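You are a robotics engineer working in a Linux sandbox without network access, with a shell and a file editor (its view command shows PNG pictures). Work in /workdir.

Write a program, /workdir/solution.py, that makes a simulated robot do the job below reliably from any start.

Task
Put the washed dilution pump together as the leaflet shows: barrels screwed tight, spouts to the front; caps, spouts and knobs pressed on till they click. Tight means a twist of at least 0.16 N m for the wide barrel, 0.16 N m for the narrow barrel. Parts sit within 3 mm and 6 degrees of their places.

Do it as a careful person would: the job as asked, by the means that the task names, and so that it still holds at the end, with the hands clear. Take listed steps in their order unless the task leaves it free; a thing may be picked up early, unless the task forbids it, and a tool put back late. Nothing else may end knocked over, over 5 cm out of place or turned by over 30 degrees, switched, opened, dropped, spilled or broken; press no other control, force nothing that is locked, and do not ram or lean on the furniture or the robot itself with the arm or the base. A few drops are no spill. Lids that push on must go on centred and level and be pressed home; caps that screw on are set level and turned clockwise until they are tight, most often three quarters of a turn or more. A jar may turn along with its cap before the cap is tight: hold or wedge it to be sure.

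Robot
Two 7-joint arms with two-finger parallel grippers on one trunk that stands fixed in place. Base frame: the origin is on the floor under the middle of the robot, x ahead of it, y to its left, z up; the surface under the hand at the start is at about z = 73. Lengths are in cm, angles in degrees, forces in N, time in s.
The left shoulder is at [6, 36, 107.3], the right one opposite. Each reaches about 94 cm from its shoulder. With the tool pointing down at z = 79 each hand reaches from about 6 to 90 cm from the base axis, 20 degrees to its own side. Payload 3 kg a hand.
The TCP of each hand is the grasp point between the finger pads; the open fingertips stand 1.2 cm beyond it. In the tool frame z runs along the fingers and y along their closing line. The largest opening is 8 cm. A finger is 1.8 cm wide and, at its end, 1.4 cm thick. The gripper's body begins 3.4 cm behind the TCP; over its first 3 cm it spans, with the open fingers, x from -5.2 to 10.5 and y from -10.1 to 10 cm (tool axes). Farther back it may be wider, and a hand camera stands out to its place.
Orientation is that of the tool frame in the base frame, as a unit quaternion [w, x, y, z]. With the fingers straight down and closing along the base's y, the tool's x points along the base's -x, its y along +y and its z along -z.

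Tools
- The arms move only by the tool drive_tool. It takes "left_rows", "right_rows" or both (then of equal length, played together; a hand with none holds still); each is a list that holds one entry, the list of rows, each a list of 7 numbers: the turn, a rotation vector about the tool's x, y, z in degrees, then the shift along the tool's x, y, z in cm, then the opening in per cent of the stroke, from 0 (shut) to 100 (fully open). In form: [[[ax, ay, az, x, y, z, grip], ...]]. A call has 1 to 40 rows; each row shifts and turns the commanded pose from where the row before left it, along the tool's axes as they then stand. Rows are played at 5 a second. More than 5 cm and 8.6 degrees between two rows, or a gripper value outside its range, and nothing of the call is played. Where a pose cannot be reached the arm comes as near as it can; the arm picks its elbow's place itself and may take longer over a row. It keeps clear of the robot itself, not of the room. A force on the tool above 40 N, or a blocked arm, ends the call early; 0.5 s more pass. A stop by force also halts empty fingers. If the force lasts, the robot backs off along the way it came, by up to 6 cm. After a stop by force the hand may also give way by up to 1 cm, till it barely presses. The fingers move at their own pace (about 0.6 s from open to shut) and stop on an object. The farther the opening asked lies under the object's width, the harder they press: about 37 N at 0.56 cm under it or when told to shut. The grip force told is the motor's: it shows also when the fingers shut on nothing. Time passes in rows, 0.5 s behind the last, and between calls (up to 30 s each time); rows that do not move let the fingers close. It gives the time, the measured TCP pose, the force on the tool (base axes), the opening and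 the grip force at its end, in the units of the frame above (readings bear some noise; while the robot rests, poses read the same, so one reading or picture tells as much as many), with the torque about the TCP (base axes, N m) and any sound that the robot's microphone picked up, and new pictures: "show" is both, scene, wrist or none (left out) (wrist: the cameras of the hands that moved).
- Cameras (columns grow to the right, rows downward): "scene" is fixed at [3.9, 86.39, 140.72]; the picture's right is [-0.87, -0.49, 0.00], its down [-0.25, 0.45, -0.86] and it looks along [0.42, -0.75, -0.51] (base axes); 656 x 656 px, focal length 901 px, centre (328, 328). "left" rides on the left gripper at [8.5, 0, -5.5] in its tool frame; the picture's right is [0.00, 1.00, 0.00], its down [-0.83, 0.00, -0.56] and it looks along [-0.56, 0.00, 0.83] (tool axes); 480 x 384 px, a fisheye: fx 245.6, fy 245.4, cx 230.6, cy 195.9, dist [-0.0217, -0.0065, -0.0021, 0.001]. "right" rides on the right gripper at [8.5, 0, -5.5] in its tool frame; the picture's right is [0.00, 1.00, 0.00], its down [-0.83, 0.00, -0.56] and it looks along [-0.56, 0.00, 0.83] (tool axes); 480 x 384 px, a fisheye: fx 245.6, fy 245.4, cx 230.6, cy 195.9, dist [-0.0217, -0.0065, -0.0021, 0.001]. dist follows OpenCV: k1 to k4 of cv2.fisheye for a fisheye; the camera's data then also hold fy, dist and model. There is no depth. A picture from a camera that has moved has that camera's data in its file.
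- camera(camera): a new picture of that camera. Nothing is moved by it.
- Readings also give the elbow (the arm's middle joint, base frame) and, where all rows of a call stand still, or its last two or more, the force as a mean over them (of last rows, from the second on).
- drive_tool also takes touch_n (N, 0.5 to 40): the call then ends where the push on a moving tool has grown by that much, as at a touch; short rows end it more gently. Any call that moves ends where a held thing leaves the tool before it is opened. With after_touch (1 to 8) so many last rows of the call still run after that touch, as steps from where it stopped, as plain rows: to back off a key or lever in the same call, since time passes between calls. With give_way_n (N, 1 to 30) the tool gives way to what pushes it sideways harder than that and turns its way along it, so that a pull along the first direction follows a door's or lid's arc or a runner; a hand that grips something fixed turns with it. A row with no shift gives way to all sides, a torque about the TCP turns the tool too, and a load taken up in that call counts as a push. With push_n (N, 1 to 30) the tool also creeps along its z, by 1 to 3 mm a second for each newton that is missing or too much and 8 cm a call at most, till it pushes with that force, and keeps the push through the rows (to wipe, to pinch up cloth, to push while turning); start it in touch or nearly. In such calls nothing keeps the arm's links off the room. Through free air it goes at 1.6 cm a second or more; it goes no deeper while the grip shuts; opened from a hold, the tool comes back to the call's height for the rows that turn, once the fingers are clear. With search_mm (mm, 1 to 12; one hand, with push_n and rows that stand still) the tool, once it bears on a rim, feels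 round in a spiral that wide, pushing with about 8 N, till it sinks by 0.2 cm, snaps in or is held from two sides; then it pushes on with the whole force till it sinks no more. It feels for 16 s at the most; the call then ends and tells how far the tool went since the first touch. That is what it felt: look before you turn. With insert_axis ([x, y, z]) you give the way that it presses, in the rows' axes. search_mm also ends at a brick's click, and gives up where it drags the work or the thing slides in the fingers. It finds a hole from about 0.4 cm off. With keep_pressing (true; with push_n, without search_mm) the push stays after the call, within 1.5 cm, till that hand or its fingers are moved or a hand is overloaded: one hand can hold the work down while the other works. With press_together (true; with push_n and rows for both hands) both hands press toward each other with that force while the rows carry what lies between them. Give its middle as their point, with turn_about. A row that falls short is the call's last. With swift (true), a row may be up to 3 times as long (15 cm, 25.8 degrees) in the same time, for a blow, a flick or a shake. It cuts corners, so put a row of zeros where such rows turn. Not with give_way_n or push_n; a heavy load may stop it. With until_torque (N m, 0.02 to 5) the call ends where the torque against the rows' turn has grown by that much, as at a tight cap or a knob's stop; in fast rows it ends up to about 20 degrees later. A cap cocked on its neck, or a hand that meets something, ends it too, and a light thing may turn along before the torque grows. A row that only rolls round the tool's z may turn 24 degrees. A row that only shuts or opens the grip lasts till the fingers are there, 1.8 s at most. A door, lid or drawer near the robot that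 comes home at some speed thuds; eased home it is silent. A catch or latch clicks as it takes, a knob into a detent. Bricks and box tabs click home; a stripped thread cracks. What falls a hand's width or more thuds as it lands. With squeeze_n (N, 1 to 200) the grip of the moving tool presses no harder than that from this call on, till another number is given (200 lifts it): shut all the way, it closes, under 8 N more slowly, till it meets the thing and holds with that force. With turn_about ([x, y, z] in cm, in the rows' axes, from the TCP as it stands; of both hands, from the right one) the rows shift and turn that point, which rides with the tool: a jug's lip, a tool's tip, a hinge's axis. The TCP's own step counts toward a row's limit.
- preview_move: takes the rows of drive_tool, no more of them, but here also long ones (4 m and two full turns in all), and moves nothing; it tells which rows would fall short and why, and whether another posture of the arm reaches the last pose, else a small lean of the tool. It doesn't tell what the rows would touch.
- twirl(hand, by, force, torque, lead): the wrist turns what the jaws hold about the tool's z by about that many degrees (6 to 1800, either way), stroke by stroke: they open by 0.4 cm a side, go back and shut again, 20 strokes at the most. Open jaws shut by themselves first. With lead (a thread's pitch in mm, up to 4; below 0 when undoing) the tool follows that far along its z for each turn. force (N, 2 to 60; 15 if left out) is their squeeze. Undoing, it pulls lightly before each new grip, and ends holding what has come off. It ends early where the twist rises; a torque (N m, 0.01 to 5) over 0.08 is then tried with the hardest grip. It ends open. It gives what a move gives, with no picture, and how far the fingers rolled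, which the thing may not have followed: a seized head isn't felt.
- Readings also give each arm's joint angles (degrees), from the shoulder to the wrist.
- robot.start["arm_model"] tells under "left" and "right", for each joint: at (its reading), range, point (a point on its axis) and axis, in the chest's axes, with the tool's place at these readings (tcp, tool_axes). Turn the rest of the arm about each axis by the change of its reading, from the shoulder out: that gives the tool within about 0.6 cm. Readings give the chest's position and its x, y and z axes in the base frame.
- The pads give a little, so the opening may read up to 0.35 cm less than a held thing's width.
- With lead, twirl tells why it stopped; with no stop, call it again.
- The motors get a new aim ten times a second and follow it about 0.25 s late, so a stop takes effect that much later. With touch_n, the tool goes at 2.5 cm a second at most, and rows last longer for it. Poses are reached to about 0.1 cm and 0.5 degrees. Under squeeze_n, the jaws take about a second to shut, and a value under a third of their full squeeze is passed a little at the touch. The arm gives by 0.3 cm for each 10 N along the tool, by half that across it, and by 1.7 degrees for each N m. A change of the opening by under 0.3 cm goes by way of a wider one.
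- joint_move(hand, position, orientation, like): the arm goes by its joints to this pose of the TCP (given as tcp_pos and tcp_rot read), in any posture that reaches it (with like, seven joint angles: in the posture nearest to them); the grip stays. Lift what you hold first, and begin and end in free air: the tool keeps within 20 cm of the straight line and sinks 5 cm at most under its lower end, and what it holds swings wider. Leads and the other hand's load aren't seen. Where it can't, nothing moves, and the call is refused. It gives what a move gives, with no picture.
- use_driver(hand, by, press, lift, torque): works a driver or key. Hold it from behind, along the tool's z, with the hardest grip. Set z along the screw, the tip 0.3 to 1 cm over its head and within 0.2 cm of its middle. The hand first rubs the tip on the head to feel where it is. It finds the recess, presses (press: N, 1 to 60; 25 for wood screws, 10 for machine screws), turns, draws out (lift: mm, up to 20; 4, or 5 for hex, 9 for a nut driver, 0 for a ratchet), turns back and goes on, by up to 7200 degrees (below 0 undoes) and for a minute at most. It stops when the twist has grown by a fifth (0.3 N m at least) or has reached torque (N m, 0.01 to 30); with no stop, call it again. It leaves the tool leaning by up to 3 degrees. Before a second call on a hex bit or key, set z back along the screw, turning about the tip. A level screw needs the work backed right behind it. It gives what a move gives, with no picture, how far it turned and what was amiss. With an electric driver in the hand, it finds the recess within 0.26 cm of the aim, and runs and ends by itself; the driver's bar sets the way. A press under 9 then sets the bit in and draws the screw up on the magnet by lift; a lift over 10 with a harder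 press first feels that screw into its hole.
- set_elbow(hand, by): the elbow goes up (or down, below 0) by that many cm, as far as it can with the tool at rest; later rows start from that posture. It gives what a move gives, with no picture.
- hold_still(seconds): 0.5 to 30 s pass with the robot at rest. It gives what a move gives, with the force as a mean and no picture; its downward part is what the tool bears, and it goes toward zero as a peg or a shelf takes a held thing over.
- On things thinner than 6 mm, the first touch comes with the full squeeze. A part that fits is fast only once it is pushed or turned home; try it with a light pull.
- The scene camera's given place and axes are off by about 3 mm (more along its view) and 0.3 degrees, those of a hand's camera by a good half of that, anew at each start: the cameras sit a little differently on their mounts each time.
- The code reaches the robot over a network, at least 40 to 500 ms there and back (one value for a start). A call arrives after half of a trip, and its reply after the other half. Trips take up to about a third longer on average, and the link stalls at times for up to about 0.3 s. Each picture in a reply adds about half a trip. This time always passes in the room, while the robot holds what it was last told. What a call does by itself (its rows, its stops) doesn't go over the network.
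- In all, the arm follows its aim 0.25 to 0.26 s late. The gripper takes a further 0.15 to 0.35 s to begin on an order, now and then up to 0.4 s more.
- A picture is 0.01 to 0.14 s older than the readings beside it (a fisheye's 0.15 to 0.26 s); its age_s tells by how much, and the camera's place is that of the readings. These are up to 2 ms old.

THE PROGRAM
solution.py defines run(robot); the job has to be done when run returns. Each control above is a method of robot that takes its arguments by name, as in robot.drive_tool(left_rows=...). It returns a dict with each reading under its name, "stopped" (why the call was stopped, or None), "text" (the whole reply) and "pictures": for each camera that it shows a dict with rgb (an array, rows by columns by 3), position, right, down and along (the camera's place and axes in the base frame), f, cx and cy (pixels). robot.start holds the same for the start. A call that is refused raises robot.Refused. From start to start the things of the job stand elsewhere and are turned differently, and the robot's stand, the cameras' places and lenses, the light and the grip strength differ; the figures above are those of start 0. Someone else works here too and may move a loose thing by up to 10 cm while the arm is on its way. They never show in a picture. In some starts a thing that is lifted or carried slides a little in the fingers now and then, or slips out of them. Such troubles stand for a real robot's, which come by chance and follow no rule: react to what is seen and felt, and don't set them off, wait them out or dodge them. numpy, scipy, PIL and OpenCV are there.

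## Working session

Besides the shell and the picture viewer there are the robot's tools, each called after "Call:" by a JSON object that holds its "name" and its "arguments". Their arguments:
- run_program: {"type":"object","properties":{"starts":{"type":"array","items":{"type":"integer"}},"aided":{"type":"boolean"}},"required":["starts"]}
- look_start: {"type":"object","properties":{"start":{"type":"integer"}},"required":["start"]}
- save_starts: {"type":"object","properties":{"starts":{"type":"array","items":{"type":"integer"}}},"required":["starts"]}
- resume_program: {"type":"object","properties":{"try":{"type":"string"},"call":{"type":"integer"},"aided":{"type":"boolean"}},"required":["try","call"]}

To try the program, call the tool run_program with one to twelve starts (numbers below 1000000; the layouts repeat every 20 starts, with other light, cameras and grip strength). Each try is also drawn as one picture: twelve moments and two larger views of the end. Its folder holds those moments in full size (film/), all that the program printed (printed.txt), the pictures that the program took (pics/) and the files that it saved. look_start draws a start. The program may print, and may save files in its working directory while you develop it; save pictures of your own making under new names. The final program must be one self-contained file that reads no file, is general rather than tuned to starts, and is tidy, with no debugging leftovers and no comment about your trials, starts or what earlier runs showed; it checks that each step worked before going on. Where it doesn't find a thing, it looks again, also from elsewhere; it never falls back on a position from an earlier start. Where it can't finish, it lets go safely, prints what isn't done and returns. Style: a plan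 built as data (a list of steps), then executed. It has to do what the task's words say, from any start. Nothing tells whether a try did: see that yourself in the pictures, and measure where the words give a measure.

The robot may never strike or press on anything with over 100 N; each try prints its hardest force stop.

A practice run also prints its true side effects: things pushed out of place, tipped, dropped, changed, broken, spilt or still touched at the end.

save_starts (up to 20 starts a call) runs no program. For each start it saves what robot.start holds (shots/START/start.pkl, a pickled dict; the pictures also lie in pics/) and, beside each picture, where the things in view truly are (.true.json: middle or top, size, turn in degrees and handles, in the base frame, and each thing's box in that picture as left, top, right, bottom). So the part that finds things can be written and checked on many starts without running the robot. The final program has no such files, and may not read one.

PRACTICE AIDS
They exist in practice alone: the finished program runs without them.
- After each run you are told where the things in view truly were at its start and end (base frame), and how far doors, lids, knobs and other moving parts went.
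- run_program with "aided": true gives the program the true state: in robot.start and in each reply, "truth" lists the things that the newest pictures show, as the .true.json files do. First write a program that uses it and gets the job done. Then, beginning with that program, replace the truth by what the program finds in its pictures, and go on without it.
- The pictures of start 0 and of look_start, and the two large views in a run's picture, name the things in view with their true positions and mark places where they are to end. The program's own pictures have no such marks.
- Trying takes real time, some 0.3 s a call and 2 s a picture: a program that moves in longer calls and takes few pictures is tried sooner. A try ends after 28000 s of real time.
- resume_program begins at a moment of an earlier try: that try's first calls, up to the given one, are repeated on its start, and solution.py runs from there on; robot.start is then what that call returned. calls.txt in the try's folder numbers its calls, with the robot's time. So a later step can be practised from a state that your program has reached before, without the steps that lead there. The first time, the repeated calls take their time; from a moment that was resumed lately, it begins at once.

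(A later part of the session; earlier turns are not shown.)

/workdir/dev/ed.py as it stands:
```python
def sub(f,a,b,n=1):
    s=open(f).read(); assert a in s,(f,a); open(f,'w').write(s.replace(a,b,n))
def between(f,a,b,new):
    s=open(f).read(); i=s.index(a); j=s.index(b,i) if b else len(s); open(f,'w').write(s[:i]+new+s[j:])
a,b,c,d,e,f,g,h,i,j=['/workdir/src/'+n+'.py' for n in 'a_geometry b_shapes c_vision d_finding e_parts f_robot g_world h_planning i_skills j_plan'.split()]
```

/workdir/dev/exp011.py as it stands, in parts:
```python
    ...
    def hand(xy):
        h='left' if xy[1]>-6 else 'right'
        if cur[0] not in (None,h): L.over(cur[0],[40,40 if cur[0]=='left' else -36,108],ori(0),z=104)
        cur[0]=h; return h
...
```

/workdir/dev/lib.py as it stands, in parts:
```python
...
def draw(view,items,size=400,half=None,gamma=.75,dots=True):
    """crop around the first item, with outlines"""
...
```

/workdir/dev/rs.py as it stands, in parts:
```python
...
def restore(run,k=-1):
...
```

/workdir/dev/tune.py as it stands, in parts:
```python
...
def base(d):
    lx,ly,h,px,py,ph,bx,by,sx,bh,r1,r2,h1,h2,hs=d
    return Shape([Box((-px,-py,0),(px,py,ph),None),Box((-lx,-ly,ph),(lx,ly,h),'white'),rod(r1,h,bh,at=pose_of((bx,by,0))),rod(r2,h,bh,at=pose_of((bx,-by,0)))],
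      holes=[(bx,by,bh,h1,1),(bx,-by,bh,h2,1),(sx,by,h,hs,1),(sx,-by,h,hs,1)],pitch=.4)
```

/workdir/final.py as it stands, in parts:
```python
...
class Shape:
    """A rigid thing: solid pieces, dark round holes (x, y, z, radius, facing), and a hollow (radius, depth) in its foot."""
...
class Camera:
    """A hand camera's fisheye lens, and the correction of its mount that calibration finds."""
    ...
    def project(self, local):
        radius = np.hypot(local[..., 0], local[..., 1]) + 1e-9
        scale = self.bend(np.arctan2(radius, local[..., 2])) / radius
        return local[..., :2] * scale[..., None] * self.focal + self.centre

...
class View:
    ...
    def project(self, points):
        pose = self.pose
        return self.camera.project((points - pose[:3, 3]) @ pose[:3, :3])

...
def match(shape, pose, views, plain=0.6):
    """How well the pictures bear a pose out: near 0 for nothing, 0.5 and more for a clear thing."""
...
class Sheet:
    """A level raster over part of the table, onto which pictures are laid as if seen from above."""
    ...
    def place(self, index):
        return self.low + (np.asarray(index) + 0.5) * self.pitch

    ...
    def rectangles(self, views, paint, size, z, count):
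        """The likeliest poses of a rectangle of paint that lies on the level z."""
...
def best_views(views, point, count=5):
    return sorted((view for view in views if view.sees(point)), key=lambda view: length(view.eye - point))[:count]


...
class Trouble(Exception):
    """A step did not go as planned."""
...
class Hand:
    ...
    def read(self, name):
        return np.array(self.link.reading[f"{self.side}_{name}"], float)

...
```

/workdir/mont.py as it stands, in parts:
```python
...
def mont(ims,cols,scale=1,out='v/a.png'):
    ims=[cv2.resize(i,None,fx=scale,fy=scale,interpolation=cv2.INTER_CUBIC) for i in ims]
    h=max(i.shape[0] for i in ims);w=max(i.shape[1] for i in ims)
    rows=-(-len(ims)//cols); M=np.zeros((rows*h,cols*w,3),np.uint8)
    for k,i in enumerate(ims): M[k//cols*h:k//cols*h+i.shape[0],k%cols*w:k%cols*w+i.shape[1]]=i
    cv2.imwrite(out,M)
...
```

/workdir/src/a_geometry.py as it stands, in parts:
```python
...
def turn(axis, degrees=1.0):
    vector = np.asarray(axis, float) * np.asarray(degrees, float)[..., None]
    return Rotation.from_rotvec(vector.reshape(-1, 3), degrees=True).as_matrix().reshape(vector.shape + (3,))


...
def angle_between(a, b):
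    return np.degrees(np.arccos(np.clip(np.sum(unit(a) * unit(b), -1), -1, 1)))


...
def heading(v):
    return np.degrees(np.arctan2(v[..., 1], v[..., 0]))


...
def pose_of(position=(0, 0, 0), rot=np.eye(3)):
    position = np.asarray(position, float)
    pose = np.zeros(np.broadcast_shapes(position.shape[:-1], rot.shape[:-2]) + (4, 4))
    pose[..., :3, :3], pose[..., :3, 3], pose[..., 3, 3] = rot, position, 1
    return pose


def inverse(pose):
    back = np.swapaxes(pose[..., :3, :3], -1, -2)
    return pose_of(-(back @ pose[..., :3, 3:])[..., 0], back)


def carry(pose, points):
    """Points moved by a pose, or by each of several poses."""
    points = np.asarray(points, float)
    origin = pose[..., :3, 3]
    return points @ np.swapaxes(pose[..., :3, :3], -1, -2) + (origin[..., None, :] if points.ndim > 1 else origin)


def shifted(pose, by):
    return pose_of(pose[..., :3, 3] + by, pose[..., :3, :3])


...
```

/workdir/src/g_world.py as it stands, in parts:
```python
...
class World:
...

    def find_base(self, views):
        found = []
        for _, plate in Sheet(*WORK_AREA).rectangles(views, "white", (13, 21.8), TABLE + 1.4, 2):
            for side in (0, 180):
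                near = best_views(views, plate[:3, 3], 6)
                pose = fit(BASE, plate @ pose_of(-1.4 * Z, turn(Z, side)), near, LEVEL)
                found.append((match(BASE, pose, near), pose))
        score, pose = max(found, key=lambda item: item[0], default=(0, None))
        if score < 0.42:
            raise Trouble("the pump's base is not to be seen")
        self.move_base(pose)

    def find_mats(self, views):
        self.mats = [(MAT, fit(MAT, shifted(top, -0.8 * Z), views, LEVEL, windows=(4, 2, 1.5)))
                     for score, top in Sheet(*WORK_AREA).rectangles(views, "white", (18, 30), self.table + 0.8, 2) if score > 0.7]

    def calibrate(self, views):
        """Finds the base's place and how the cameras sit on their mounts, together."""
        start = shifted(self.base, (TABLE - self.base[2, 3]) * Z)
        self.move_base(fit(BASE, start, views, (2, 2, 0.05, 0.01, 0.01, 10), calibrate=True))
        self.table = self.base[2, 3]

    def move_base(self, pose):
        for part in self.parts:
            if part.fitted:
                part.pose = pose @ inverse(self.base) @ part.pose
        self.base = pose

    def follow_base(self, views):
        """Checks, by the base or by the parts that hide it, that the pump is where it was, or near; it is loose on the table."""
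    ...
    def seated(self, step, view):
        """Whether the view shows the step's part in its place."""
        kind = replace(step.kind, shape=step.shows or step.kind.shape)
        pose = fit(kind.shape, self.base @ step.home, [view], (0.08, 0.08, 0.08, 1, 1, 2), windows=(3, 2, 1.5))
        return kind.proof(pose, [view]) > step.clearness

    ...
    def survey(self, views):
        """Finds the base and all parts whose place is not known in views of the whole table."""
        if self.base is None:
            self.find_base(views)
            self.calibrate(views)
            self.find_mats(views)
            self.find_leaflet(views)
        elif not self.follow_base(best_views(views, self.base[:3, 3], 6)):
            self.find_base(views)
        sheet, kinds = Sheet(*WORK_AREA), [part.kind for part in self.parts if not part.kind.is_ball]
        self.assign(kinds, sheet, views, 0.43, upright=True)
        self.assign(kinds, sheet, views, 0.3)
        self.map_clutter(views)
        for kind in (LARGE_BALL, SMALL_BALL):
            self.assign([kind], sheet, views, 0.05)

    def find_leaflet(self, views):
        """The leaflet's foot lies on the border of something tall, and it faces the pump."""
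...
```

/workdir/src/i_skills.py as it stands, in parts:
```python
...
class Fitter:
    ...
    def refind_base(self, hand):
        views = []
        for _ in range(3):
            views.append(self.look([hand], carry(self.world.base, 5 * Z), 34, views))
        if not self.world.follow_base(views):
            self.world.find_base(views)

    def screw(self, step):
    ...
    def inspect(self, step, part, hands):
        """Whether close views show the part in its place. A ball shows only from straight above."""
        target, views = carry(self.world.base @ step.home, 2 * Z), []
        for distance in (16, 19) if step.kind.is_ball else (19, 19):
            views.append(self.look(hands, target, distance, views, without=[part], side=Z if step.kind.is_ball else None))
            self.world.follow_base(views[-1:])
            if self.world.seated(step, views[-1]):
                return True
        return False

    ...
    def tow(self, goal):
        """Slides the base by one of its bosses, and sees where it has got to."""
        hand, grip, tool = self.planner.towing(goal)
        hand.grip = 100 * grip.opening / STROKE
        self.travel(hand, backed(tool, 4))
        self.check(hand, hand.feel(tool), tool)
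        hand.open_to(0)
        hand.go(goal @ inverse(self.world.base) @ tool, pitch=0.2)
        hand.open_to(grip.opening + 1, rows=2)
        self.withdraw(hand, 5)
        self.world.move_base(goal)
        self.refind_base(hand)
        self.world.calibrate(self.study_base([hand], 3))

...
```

View /workdir/v/a.png

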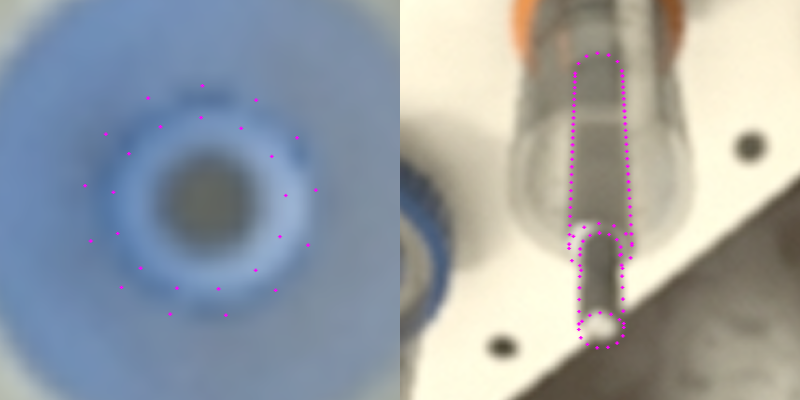

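```bash
cd /workdir; for n in 54 55 56 80 81 82 90 91 92 100 101 102; do grep "^$n t" runs/033_start18/spy.txt | cut -c1-250; done; echo; for n in 73 74 75 83 84 85; do grep "^$n t" runs/033_start38/spy.txt | cut -c1-250; done;  cat > /tmp/d.py <<'E'
from dev.rs import *
F,W,P,S,V,states,records=restore('033_start38',0)
vs=V([(30,'left'),(31,'left'),(29,'left')])
print([m[1][:3,3] for m in W.mats])
ims=[]
for v in vs:
    c=v.project(np.array([[73.7,5.2,74]]))[0].astype(int); im=np.ascontiguousarray(v.rgb[...,::-1]) if hasattr(v,'rgb') else None
    ims+=[draw(v,[(Shape([Box((-5,-5,0),(5,5,.01))]),pose_of((73.7,5.2,73)))],size=400)]
mont(ims,3)
E
dev/py /tmp/d.py
```

```text
54 t211.5 [243] drive_tool {'left_rows': 2, 'show': 'wrist'} l [73.46, 1.56, 78.91] F[0.7, -0.7, 0.7] T[-0.03, -0.05, -0.05] o3.43 g0.0 
55 t214.8 [246] drive_tool {'left_rows': 14, 'touch_n': 4} l [73.47, 1.67, 75.61] F[-0.4, -0.5, -0.3] T[-0.02, -0.01, -0.04] o3.43 g0.4 stopped in row 11 (left hand): the force on the tool changed by as much as was asked; the commanded pose now lies 
56 t215.8 [247] drive_tool {'left_rows': 1} l [73.36, 1.65, 75.65] F[-0.1, 0.2, -0.2] T[0.04, 0.01, 0.01] o3.43 g0.0 
80 t278.7 [306] drive_tool {'right_rows': 2, 'show': 'wrist'} r [73.3, 4.99, 79.27] F[-0.3, 0.3, -0.5] T[0.01, 0.0, -0.03] o3.38 g0.0 
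81 t282.0 [308] drive_tool {'right_rows': 14, 'touch_n': 4} r [73.58, 5.25, 75.65] F[-0.3, -0.1, -0.1] T[0.02, -0.01, -0.01] o3.38 g0.0 stopped in row 11 (right hand): the force on the tool changed by as much as was asked; the commanded pose now lies
82 t283.1 [309] drive_tool {'right_rows': 1} r [73.58, 5.24, 75.65] F[0.2, -0.3, 0.0] T[-0.03, -0.04, -0.02] o3.38 g0.1 
90 t306.7 [334] drive_tool {'left_rows': 2, 'show': 'wrist'} l [72.51, 4.52, 79.29] F[-1.1, 0.4, -1.2] T[0.0, -0.01, -0.01] o3.43 g0.0 
91 t310.1 [337] drive_tool {'left_rows': 15, 'touch_n': 4} l [73.02, 4.9, 75.51] F[-0.1, 0.0, 0.0] T[0.05, 0.01, -0.01] o3.43 g0.1 stopped in row 12 (left hand): the force on the tool changed by as much as was asked; the commanded pose now lies on th
92 t311.2 [339] drive_tool {'left_rows': 1} l [73.03, 4.88, 75.51] F[-0.4, -0.4, 0.1] T[0.0, -0.01, 0.04] o3.46 g0.1 
100 t329.7 [370] drive_tool {'left_rows': 2, 'show': 'wrist'} l [73.31, 5.03, 79.05] F[-0.3, -0.3, -0.3] T[-0.02, -0.01, -0.02] o3.46 g0.1 
101 t333.1 [375] drive_tool {'left_rows': 14, 'touch_n': 4} l [73.76, 5.09, 75.43] F[-0.4, 0.8, 1.0] T[0.01, -0.04, 0.01] o3.46 g0.0 stopped in row 12 (left hand): the force on the tool changed by as much as was asked; the commanded pose now lies on 
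102 t334.1 [376] drive_tool {'left_rows': 1} l [73.75, 5.09, 75.43] F[0.1, -0.7, -0.5] T[0.02, 0.02, 0.04] o3.46 g0.1 

73 t251.4 [288] drive_tool {'left_rows': 2, 'show': 'wrist'} l [73.07, 5.25, 79.03] F[0.4, 0.7, -0.4] T[-0.01, 0.0, -0.04] o3.39 g0.0 
74 t254.7 [290] drive_tool {'left_rows': 14, 'touch_n': 4} l [73.5, 5.3, 75.33] F[-0.4, -0.5, 1.1] T[0.03, 0.01, 0.01] o3.39 g0.1 stopped in row 12 (left hand): the force on the tool changed by as much as was asked; the commanded pose now lies on the
75 t255.7 [291] drive_tool {'left_rows': 1} l [73.45, 5.42, 75.33] F[-0.3, 0.9, -0.4] T[0.02, -0.02, -0.02] o3.39 g0.0 
83 t279.7 [311] drive_tool {'right_rows': 2, 'show': 'wrist'} r [73.08, 5.31, 79.02] F[0.3, 0.0, 0.0] T[0.02, -0.02, -0.01] o3.46 g0.2 
84 t283.1 [313] drive_tool {'right_rows': 14, 'touch_n': 4} r [73.4, 5.3, 75.31] F[-0.5, -0.7, -0.1] T[-0.03, -0.02, 0.0] o3.46 g0.0 stopped in row 12 (right hand): the force on the tool changed by as much as was asked; the commanded pose now lies on
85 t284.1 [314] drive_tool {'right_rows': 1} r [73.4, 5.29, 75.32] F[0.4, -0.1, 0.3] T[-0.01, 0.02, 0.02] o3.46 g0.0 
[array([62.49, 18.14, 72.95]), array([ 80.05, -18.43,  72.93])]
```

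View /workdir/v/a.png

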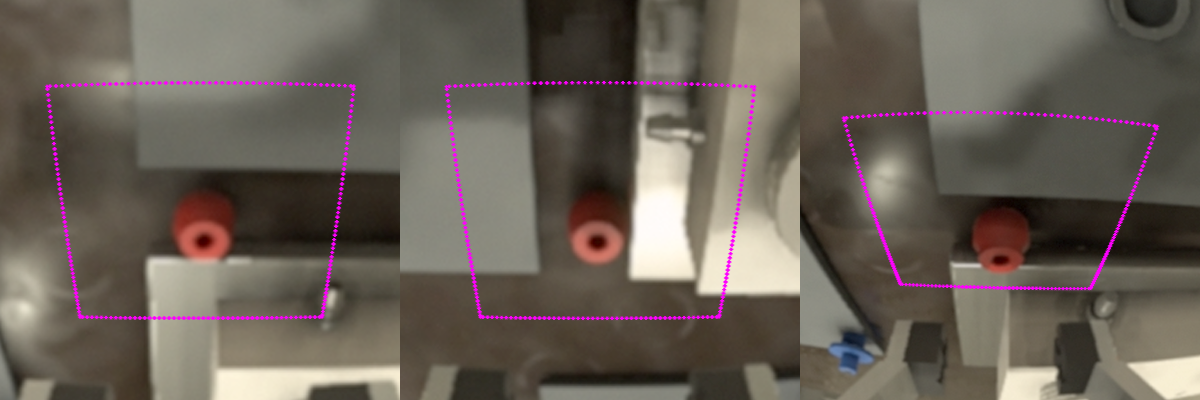

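```bash
cd /workdir; cat > /tmp/e.py <<'E'
exec(open('dev/ed.py').read())
between(g,'    def find_base(','    def find_mats(','''    def find_base(self, views):
        """Looks for the base anywhere on the table; if parts hide it too much for that, it must be where it was."""
        found = []
        for _, plate in Sheet(*WORK_AREA).rectangles(views, "white", (13, 21.8), TABLE + 1.4, 2):
            for side in (0, 180):
                near = best_views(views, plate[:3, 3], 6)
                pose = fit(BASE, shifted(plate @ pose_of(rot=turn(Z, side)), (self.table - plate[2, 3]) * Z), near, LEVEL)
                found.append((match(BASE, pose, near), pose, near))
        score, pose, near = max(found, key=lambda item: item[0], default=(0, None, None))
        if score > 0.42 and (self.base is None or score > match(BASE, self.base, near) + 0.08):
            self.move_base(pose)
        elif self.base is None or not self.follow_base(best_views(views, self.base[:3, 3], 6)):
            raise Trouble("the pump's base is not to be seen")

''')
sub(g,'''        if self.base is None:
            self.find_base(views)
            self.calibrate(views)
            self.find_mats(views)
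            self.find_leaflet(views)
        elif not self.follow_base(best_views(views, self.base[:3, 3], 6)):
            self.find_base(views)
''','''        self.find_base(views)
        if self.heights is None:
            self.calibrate(views)
            self.find_mats(views)
            self.find_leaflet(views)
''')
sub(i,'''        if not self.world.follow_base(views):
            self.world.find_base(views)
''','''        self.world.find_base(views)
''')
sub(g,'''        """Whether the view shows the step's part in its place."""
''','''        """Whether the view shows the step's part in its place. A rod does not show end on."""
        if step.shows is STEM and angle_between(view.eye - carry(self.base @ step.home, STEM.middle), Z) < 18:
            return False
''')
sub(i,'''        hand.go(goal @ inverse(self.world.base) @ tool, pitch=0.2)
''','''        for _ in range(2):      # the second move makes up for the arm's give
            hand.go(goal @ inverse(self.world.base) @ tool, pitch=0.2)
''')
sub(i,'else (19, 19):','else (19, 19, 22):')
E
python3 /tmp/e.py; grep -n "^LEVEL" src/*; cat > /tmp/d.py <<'E'
from dev.rs import *
for run in ('033_start38','033_start18'):
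    F,W,P,S,V,states,records=restore(run,0)
    F.link.cameras['left']=Camera(S[0]['pictures']['left']); 
    W.move_base(pose_of((82.18,12,72.96),turn(Z,180))); W.calibrate(V([(k,'left') for k in (1,2,3,4,5,6,10,11,12)])); print(W.base[:3,3],F.link.cameras['left'].mount)
    W.move_base(shifted(W.base,3.27*Y))
    vs=V([(k,'left') for k in (17,18,19)]); W.find_base(vs); print(W.base[:3,3],heading(W.base[:3,0]),match(BASE,W.base,vs))
    vs=V([(k,'left') for k in (20,21,22)]); print(match(BASE,W.base,vs)); W.calibrate(vs); print(W.base[:3,3],heading(W.base[:3,0]),match(BASE,W.base,vs),F.link.cameras['left'].mount)
E
dev/py /tmp/d.py; grep -h "seated" runs/0[12][0-9]_*/log.txt -A1 | grep -B1 "ball: in place" | grep -o "\] [-0-9.]* at" | awk '{print $2}' | sort -n | head -12 | tr '\n' ' '
```

```text
src/c_vision.py:180:LEVEL = (2.0, 2.0, 2.0, 0.01, 0.01, 20.0)
[82.08 12.13 73.01] [-0.05  0.23  0.01 -0.06  0.05  0.  ]
[81.73 14.16 73.02] 178.70322610722155 0.7537977013099255
0.7342351017197593
[81.76 14.15 73.  ] 178.71655924582046 0.7362892820687996 [-0.04  0.25  0.03 -0.02  0.02 -0.02]
[82.19 12.   73.  ] [ 0.08  0.13 -0.24 -0.28  0.19 -0.01]
[82.02 13.49 73.  ] 178.90017714796574 0.7416784745432211
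0.7281832150144437
[82.   13.52 73.  ] 178.86474524536462 0.7320150484907442 [ 0.09  0.2  -0.26 -0.12  0.13 -0.  ]
0.40 0.41 0.46 0.46 0.52 0.52 0.55 0.56 0.56 0.56 0.58 0.59 
```

```bash
cd /workdir; ls; ls src dev; wc -l src/*; ls runs | tail -5
```

```text
__pycache__
dev
end.py
final.py
mc.py
mont.py
mount0.pkl
o1.txt
o2.txt
pics
runs
shots
solution.py
src
start0
t.py
t2.py
t3.py
tb.py
tb2.py
tb3.py
td.py
te.py
tf.py
tg.py
th.py
tk.py
tk2.py
tn.py
tr.py
ts.py
tv.py
v
dev:
__pycache__
build.sh
cam.py
ed.py
exp011.py
hooks.py
lab.py
lg.sh
lg2.sh
lib.py
mk.sh
new.py
py
rs.py
sp.sh
sv.py
tune.py

src:
a_geometry.py
b_shapes.py
c_vision.py
d_finding.py
e_parts.py
f_robot.py
g_world.py
h_planning.py
i_skills.py
j_plan.py
   122 src/a_geometry.py
   265 src/b_shapes.py
   224 src/c_vision.py
   288 src/d_finding.py
   239 src/e_parts.py
   202 src/f_robot.py
   338 src/g_world.py
   361 src/h_planning.py
   483 src/i_skills.py
    74 src/j_plan.py
  2596 total
031_start18
032_start18
032_start38
033_start18
033_start38
```

```bash
cd /workdir; cat src/i_skills.py
```

```text
# ----------------------------------------------------------------------------- doing the work

# For each look over the table: the cameras' x, the left one's y, the right one's y, the hands' turn and their lean.
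SURVEY = ((34, 38, -8, 0, 15), (34, 14, -32, 0, 15), (56, 14, -32, 0, 15),
          (56, 38, -8, 0, 15), (78, 38, -8, 170, 25), (78, 14, -32, 170, 25))
SURVEY_HEIGHT = 105.0
TIGHT = 0.25                # N m, with a margin over what counts as tight
THREAD = 3.0                # mm a turn
ATTEMPTS = 15


class Fitter:
    """Carries out the steps of the plan, one hand at a time."""

    def __init__(self, robot, plan):
        self.link = Link(robot)
        self.hands = self.link.hands
        self.world = World(plan)
        self.planner = Planner(self.world, self.hands)
        self.hold, self.overview, self.surveys = None, [], 0

    # ---- getting about

    def check(self, hand, reply, target=None):
        """Raises if the move lost the part, was stopped or fell short."""
        hold = self.hold
        if hold and hold.hand is hand and hand.opening < min(0.6 * hold.grip.width, hold.grip.width - 0.2):
            self.let_go()
            fall = self.world.over_floor(hold.part.kind.shape, hold.part.pose)
            self.world.put(hold.part, shifted(hold.part.pose, -fall * Z))
            hold.part.dropped, hold.part.misses = True, []
            self.withdraw(hand, 5)
            raise Trouble(f"the {hold.part.kind.name} slipped from the fingers")
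        if target is not None and hand.off(target) > 1.0:
            self.planner.barred[hand].append(target[:3, 3])
            raise Trouble(f"the {hand.side} hand did not get there: {reply.get('stopped')}")

    def cross(self, hand, target):
        """Goes up, over and down."""
        way, joints, low = self.planner.crossing(hand, target, self.hold)
        if hand.off(way[0]) > 0.5:
            self.check(hand, hand.go(way[0], pitch=3.0, rest=0))
        try:
            reply = hand.swing_to(way[-1], joints)
        except Trouble:
            reply = hand.go(*way[1:], pitch=3.0)
        self.check(hand, reply, way[-1])
        if hand.off(low) > 1.0:
            self.check(hand, hand.go(low, pitch=3.0, rest=1), low)
        if hand.off(target) > 1.0:
            self.check(hand, hand.feel(target), target)

    def move(self, hand, target):
        """Goes to the target directly or, if that way is shut, by way of the open space before the shoulder."""
        try:
            self.cross(hand, target)
        except NoWay:
            self.cross(hand, pose_of((50, -18 * hand.arm.hand, 100), DOWN))
            self.cross(hand, target)

    def park(self, hand):
        if not self.planner.is_parked(hand):
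            self.move(hand, self.planner.parks[hand])

    def travel(self, hand, target):
        self.park(self.planner.other(hand))
        self.move(hand, target)

    def rise(self, hand, height):
        self.check(hand, hand.shift(height * Z, pitch=0.7))

    def withdraw(self, hand, height=1.0, **options):
        """Draws the open fingers back along their length, and goes up."""
        back = backed(hand.pose)
        path = [hand.line(hand.pose, back, 0.7, eased=False), hand.line(back, shifted(back, height * Z), 1.2)]
        return self.link.drive({hand: np.concatenate(path)}, **options)

    # ---- looking

    def snap(self, hand):
        return self.link.views(hand.stay(show="wrist"))[0]

    def look(self, hands, target, distance, earlier=(), **options):
        hand, tool = self.planner.viewpoint(hands, target, distance, earlier, **options)
        self.travel(hand, tool)
        return self.snap(hand)

    def survey(self):
        """Looks over the whole table with both hands, from other places each time, and finds what is on it."""
        left, right = self.hands
        self.link.drive({hand: hand.path([shifted(hand.pose, max(0.1, SURVEY_HEIGHT - hand.pose[2, 3]) * Z)]) for hand in self.hands}, rest=0)
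        offset = 5 * bearing(150 * self.surveys) * (self.surveys > 0)
        self.overview, self.surveys = [], self.surveys + 1
        for x, left_y, right_y, yaw, lean in SURVEY:
            paths = {}
            for hand, y, side in ((left, left_y, -1), (right, right_y, 1)):
                rot = turn(Z, side * yaw) @ DOWN @ turn(Y, lean)
                paths[hand] = hand.path([pose_of((*((x, y, 0) + offset - rot @ LENS)[:2], SURVEY_HEIGHT), rot)])
            self.overview += self.link.views(self.link.drive(paths, show="wrist"))
        self.world.survey(self.overview)

    def park_both(self):
        for hand in sorted(self.hands, key=lambda hand: hand.arm.hand * hand.pose[1, 3]):
            self.park(hand)

    def stand_clear(self):
        for hand in sorted(self.hands, key=self.planner.is_parked):
            self.move(hand, pose_of((48, -24 * hand.arm.hand, 112), DOWN))

    def study_base(self, hands, count):
        """Takes close views of the base, for its place and for the cameras' mounts."""
        views = []
        for hand in hands:
            own = []
            for _ in range(count):
                own.append(self.look([hand], carry(self.world.base, 5 * Z), 21, own))
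            views += own
        return views

    def locate(self, part):
        """Looks closely at the place where the part was last seen, and round it, till it shows clearly or twice alike."""
        views, guess, end, before = [], part.pose, None, None
        for distance in (28, 26, 22, 20, 20) if part.dropped else (21, 19, 26, 20):
            views = views[-2:] + [self.look(self.hands, part.last_seen, distance, views, without=[part], side=end)]
            score = len(views) > 1 and self.world.recognise(part, views, 18 if part.dropped else 13, guess)
            if score:
                sure = score > CLEAR or before is not None and length(part.middle - before) < 0.5
                guess, before, end = part.pose, part.middle, part.unseen_end(views) if end is None else None
                if sure and end is None and (max(length(view.eye - part.middle) for view in views[-2:]) < 27 or distance <= 20):
                    break
        if part.pose is None:
            self.world.forget(part)
            raise Trouble(f"the {part.kind.name} is not where it was")
        part.dropped = False
        return views

    def seek(self, part):
        """Picks the next likeliest place of a lost part: from the last look over the table, or from a new one."""
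        part.searches += 1
        if not part.dropped and part.searches % 3:
            self.world.assign([part.kind], Sheet(*WORK_AREA), self.overview, 0.05 if part.kind.is_ball else 0.2)
        if part.last_seen is None:
            part.dropped = False
            self.park_both()
            self.survey()
            self.park_both()
        if part.last_seen is None:
            self.world.mirages = []
            raise Trouble(f"the {part.kind.name} is nowhere to be seen")

    def has_slid(self, view):
        """Whether the view shows that the held part has slid down or swung in the fingers; if so, notes how it sits now."""
        hold, shape = self.hold, self.hold.part.kind.shape
        before, axes, pivot = view.tool @ hold.inside, view.tool[:3, :3], view.tool[:3, 3]
        slid = [shifted(turned(before, turn(axes[:, 1], angle), pivot), -drop * Z)
                for angle in (range(-24, 25, 4) if shape.reach > 3.5 else [0]) for drop in (0, 0.4, 0.8)]
        shifts = grid((-0.15, 0, 0.15), [0], np.linspace(-0.2, 0.2, 5)) @ axes.T
        poses = [fit(shape, pose, [view], (0.15, 0.03, 0.15, 0.7, 3, 0.7), axes, (3, 2, 1.5, 1.5), pivot=pivot)
                 for pose in [before] + [pose for _, pose in scan(shape, slid, shifts, [view])[:3]]]
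        scores = [match(shape, pose, [view]) for pose in poses]
        pose = poses[np.argmax(scores)]
        if max(scores) < max(scores[0] + 0.18, 0.45) or length(carry(pose, shape.hull) - carry(before, shape.hull)).max() < 0.35:
            return False
        hold.inside = inverse(view.tool) @ pose
        return True

    # ---- taking and putting

    def hover(self, hold):
        """Brings the open hand over the part and gives the view from there."""
        hand, back = hold.hand, backed(hold.tool)
        top = carry(hold.part.pose, hold.part.kind.shape.hull)[:, 2].max()
        hand.grip = 100 * hold.gape / STROKE
        self.travel(hand, shifted(back, max(0, top + TRAVEL_ROOM + 0.2 - fingers_shape(STROKE).lowest(back)) * Z))
        return self.link.views(hand.stay(2, show="wrist"))[0]

    def grasp(self, hold, tool, height=1.0):
        hand = hold.hand
        if not hand.go(backed(tool), tool, pitch=0.5, touch_n=4).get("stopped"):
            hand.settle(tool)
        if hand.off(tool) < 0.5:
            if hold.gape > hold.grip.opening + 0.5:
                hand.ease_to(hold.grip.width + 0.3)
            hand.open_to(0)
        if hand.off(tool) > 0.5 or not -0.45 < hand.opening - hold.grip.width < 0.3:
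            hand.open_to(hold.gape)
            self.withdraw(hand, height)
            raise Trouble(f"the fingers did not get the {hold.part.kind.name}")
        hold.inside = shifted(hold.inside, (tool[:3, 3] - hand.pose[:3, 3]) @ tool[:3, :3] * (1, 0, 1))
        self.hold, hold.part.pose, hold.part.fastened = hold, None, False

    def take(self, hold, views):
        part, shape = hold.part, hold.part.kind.shape
        part.misses.append(hold.tool)
        view = self.hover(hold)
        pose = fit(shape, part.pose, views + [view], (0.3, 0.3, 0.3, 3, 3, 3), windows=(4, 3, 2, 1.5))
        if part.kind.proof(pose, [view]) < 0.15:
            part.misses.pop()
            raise Trouble(f"the {part.kind.name} has been moved")
        self.grasp(hold, shifted(hold.tool, (carry(pose, shape.middle) - part.middle) * (1, 1, 0)))
        self.rise(hold.hand, 3)

    def pass_on(self, step):
        """Gives the held part to the other hand, which grips it as the step needs."""
        giver, hand = self.hold, self.planner.other(self.hold.hand)
        takers = self.planner.takers(hand, giver.part, step)
        for _ in range(3):
            _, tool, taker = self.planner.relay(giver, takers)
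            if taker is None:
                raise Trouble(f"the {step.kind.name} can't be passed on as it is held")
            self.travel(giver.hand, tool)
            views = [self.snap(giver.hand)]
            self.check(giver.hand, {})
            if not self.has_slid(views[0]):
                break
        pose, hand.grip = giver.hand.pose @ giver.inside, 100 * taker.gape / STROKE
        self.cross(hand, backed(pose @ inverse(taker.inside), APART))
        try:
            views += self.link.views(hand.go(backed(pose @ inverse(taker.inside), 6), pitch=1.5, show="wrist"))
            pose = fit(step.kind.shape, pose, views, (0.15, 0.15, 0.15, 2, 2, 2), windows=(4, 3, 2, 1.5))
            self.grasp(taker, pose @ inverse(taker.inside), height=0)
            giver.hand.open_to(giver.grip.opening, rows=2)
        finally:
            empty = self.planner.other(self.hold.hand)
            empty.go(backed(empty.pose, 3), pitch=0.7, rest=0)
            empty.go(backed(empty.pose, APART - 3), pitch=2.0)
            self.check(self.hold.hand, {})

    def let_go(self):
        hold, self.hold = self.hold, None
        hold.hand.open_to(hold.grip.opening, rows=2)
        self.world.put(hold.part, hold.hand.pose @ hold.inside)

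    def approach(self, goals, headroom):
        """Brings the held part over the best of some goals, checks it there by eye, and gives the tool's pose at the goal."""
        hold = self.hold
        for _ in range(3):
            _, goal = self.planner.placing(hold, *goals)
            if goal is None:
                break
            self.travel(hold.hand, shifted(goal, (headroom + TRAVEL_ROOM + 0.3) * Z) @ inverse(hold.inside))
            view = self.snap(hold.hand)
            self.check(hold.hand, {})
            if not self.has_slid(view):
                return goal, view
        raise Trouble(f"the {hold.part.kind.name} can't be put there as it is held")

    def stand_down(self, or_back=False):
        """Puts the held part on a free spot of the table, as upright as the hold allows, or back where it was."""
        hold = self.hold
        origin = hold.tool @ hold.inside
        goals, costs, lean = self.planner.stands(hold.part.kind, origin)
        if or_back:
            goals, costs = np.concatenate([goals, origin[None]]), np.append(costs, 10)
        goal, _ = self.approach((goals, costs, lean), 0)
        self.check(hold.hand, hold.hand.feel(shifted(goal, -0.15 * Z) @ inverse(hold.inside), pitch=0.3, touch=3))
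        self.leave()

    def leave(self):
        """Lets go of a part that is to be taken again."""
        hold = self.hold
        self.let_go()
        hold.part.misses = []
        self.withdraw(hold.hand, 2)

    def sink(self, step, tool):
        """Lowers the part into its place, feeling for the way in wherever it is held up. Tells whether it is in."""
        hand = self.hold.hand
        above = shifted(tool, max(0, step.mouth + 0.4 - step.entry) * Z)
        if not hand.feel(above).get("stopped"):
            hand.settle(above)
        for _ in range(4):
            deepest = shifted(hand.pose, (tool[2, 3] - step.overtravel - hand.pose[2, 3]) * Z)
            reply = hand.feel(deepest, pitch=0.3, touch=3)
            self.check(hand, reply)
            left = hand.pose[2, 3] - tool[2, 3]
            if self.link.clicked or left < 0.45 and step.finish != "screw":
                return True
            self.check(hand, hand.push_down(8, rows=3, search_mm=4))
            sunk = left - (hand.pose[2, 3] - tool[2, 3])
            if left - sunk < 0.45 or sunk < 0.15:
                return self.link.clicked or -0.45 - step.play < left - sunk < 0.45
        return False

    def press(self, hand):
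        """Presses the held part on till it clicks."""
        for force in (12, 20, 30):
            if not self.link.clicked:
                self.check(hand, hand.push_down(force))
        return self.link.clicked

    def insert(self, step):
        hand, headroom = self.hold.hand, max(0, step.mouth - step.entry)
        for _ in range(3):
            base, (goal, view) = self.world.base, self.approach(self.planner.seats(step), headroom)
            if not self.world.follow_base([view]):
                self.refind_base(hand)
                base, (goal, view) = self.world.base, self.approach(self.planner.seats(step), headroom)
            tool = self.world.base @ inverse(base) @ goal @ inverse(self.hold.inside)
            self.link.clicked = False
            if self.sink(step, tool) and (step.finish != "click" or self.press(hand)):
                return
            self.rise(hand, max(0, tool[2, 3] + step.mouth - step.entry - hand.pose[2, 3]) + 1)
        raise Trouble(f"the {step.kind.name} would not go in")

    def refind_base(self, hand):
        views = []
        for _ in range(3):
            views.append(self.look([hand], carry(self.world.base, 5 * Z), 34, views))
        self.world.find_base(views)

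    def screw(self, step):
        hold, hand = self.hold, self.hold.hand
        barrel = self.world.base @ step.entered
        along = inverse(hand.pose) @ barrel
        if length(along[:2, 3]) > 0.2 or tilt_of(along) < 178:
            self.let_go()
            hold.part.pose = barrel
            upright = [h for h in self.planner.holds(hold.part) if h.hand is hand and tilt_of(h.inside) > 179 and h.inside[2, 3] > 5]
            if not upright:
                raise Trouble(f"the {step.kind.name} can't be gripped from above")
            self.withdraw(hand)
            self.hover(upright[0])
            self.grasp(upright[0], upright[0].tool)
        hand.push_down(5, rows=3)
        self.hold, hold.part.pose, rolled = None, barrel, 0.0
        for _ in range(2):
            reply = self.link.call("twirl", hand=hand.side, by=1300, force=30, torque=TIGHT, lead=THREAD)
            rolled += float(reply.get("fingers rolled") or 0)
            hand.grip = 100 * hand.opening / STROKE
            if "rose to the torque" in reply["text"]:
                if rolled > 700:
                    return
                self.link.call("twirl", hand=hand.side, by=-rolled - 90, force=30, lead=-THREAD)
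                hand.open_to(hold.grip.opening)
                break
        raise Trouble(f"the {step.kind.name} did not come tight")

    def inspect(self, step, part, hands):
        """Whether close views show the part in its place. A ball shows only from straight above."""
        target, views = carry(self.world.base @ step.home, 2 * Z), []
        for distance in (16, 19) if step.kind.is_ball else (19, 19, 22):
            views.append(self.look(hands, target, distance, views, without=[part], side=Z if step.kind.is_ball else None))
            self.world.follow_base(views[-1:])
            if self.world.seated(step, views[-1]):
                return True
        return False

    # ---- one step

    def put_aside(self, part, views, sweeps=(0,)):
        hold, _ = self.planner.choose(part, [None], sweeps=sweeps)
        if hold is None:
            part.misses, part.hemmed_in = [], part.hemmed_in + 1
            raise Trouble(f"there is no room to take the {part.kind.name}")
        self.take(hold, views)
        self.stand_down()

    def make_room(self, part, views):
        """Moves a part that is in the way or, failing that, sweeps the hemmed-in part into the fingers and puts it in the open."""
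        other = self.planner.blocker(part)
        if other is not None:
            self.put_aside(other, self.locate(other))
        else:
            self.put_aside(part, views, (1, -1) if part.kind.shape.reach < 3 else ())

    def attempt(self, step, part):
        """Brings the part into its place, or at least nearer to that. Tells whether it is there."""
        may_be_in = part.dropped and (part.last_seen is None or self.world.open_steps(step.kind, part.last_seen, 4))
        if may_be_in and step.is_hidden and self.inspect(step, part, self.hands):
            return True
        if part.last_seen is None:
            self.seek(part)
        views = self.locate(part)
        if (step.finish == "rest" or part.fastened) and self.world.is_home(step, part):
            return True
        hold, aim = self.planner.choose(part, [*step.ways, None])
        if hold is None:
            self.make_room(part, views)
            return False
        self.take(hold, views)
        if aim is None:
            self.stand_down()
            return False
        if aim.relayed:
            self.pass_on(step)
            aim = step
        self.insert(aim)
        if aim is not step:
            self.leave()
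            return False
        hand = self.hold.hand
        if step.finish == "screw":
            self.screw(step)
        else:
            self.let_go()
        views = self.link.views(self.withdraw(hand, 5, show="wrist"))
        self.world.follow_base(views)
        if (step.kind.is_ball or not self.world.seated(step, views[0])) and not self.inspect(step, part, [hand]):
            part.dropped, part.fastened = step.finish == "rest", step.finish == "screw" or self.link.clicked
            raise Trouble(f"the {part.kind.name} does not sit in its place")
        return True

    def free_hand(self):
        """Puts down what is held: in a good place if there is a way to one, else gently on what lies below."""
        try:
            if self.hold:
                self.stand_down(or_back=True)
        except FAULTS as trouble:
            print(f"  {trouble}")
        if self.hold:
            hand, self.hold.part.dropped = self.hold.hand, True
            hand.feel(shifted(hand.pose, (self.world.table - hand.pose[2, 3]) * Z), touch=3)
            self.leave()

    def carry_out(self, step):
        if not self.planner.ways_in(self.world.base, step):
            print(f"  neither hand reaches the place of the {step.kind.name}")
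            return False
        for _ in range(ATTEMPTS):
            part = self.world.part_for(step)
            try:
                if self.attempt(step, part):
                    part.pose, part.fitted = self.world.base @ step.home, True
                    return True
            except FAULTS as trouble:
                print(f"  {trouble}")
                self.free_hand()
                if len(part.misses) > 3:
                    self.world.forget(part)
        return False

    # ---- before the first step

    def tow(self, goal):
        """Slides the base by one of its bosses, and sees where it has got to."""
        hand, grip, tool = self.planner.towing(goal)
        hand.grip = 100 * grip.opening / STROKE
        self.travel(hand, backed(tool, 4))
        self.check(hand, hand.feel(tool), tool)
        hand.open_to(0)
        for _ in range(2):      # the second move makes up for the arm's give
            hand.go(goal @ inverse(self.world.base) @ tool, pitch=0.2)
        hand.open_to(grip.opening + 1, rows=2)
        self.withdraw(hand, 5)
        self.world.move_base(goal)
        self.refind_base(hand)
        self.world.calibrate(self.study_base([hand], 3))

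    def bring_within_reach(self):
        """Slides the base to its berth. Parts in its way are put aside; if it hems them in, it first makes way sideways."""
        world, goal = self.world, self.planner.berth()
        sideways = shifted(goal, (world.base[0, 3] - goal[0, 3]) * X)
        for _ in range(ATTEMPTS):
            if all(length(((goal - world.base) @ grip.tool)[:2, 3]) < 0.5 for grip in BOSS_GRIPS):
                return
            in_way = [part for part in world.parts if part.pose is not None
                      and BASE.gaps(goal[None], carry(part.pose, part.kind.shape.skin), 3)[0] < 2]
            part = next((part for part in in_way if self.planner.choose(part, [None])[0]), None)
            try:
                if part:
                    self.put_aside(part, self.locate(part))
                elif in_way and length((world.base - sideways)[:2, 3]) < 1:
                    return
                else:
                    self.tow(sideways if in_way else goal)
            except FAULTS as trouble:
                print(f"  {trouble}")
                self.free_hand()

    def prepare(self):
        for last in (False, False, True):
            try:
                self.survey()
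                break
            except FAULTS:
                if last:
                    raise
        self.park_both()
        self.world.calibrate(self.overview + self.study_base(self.hands[::-1], 3))
        self.bring_within_reach()
```

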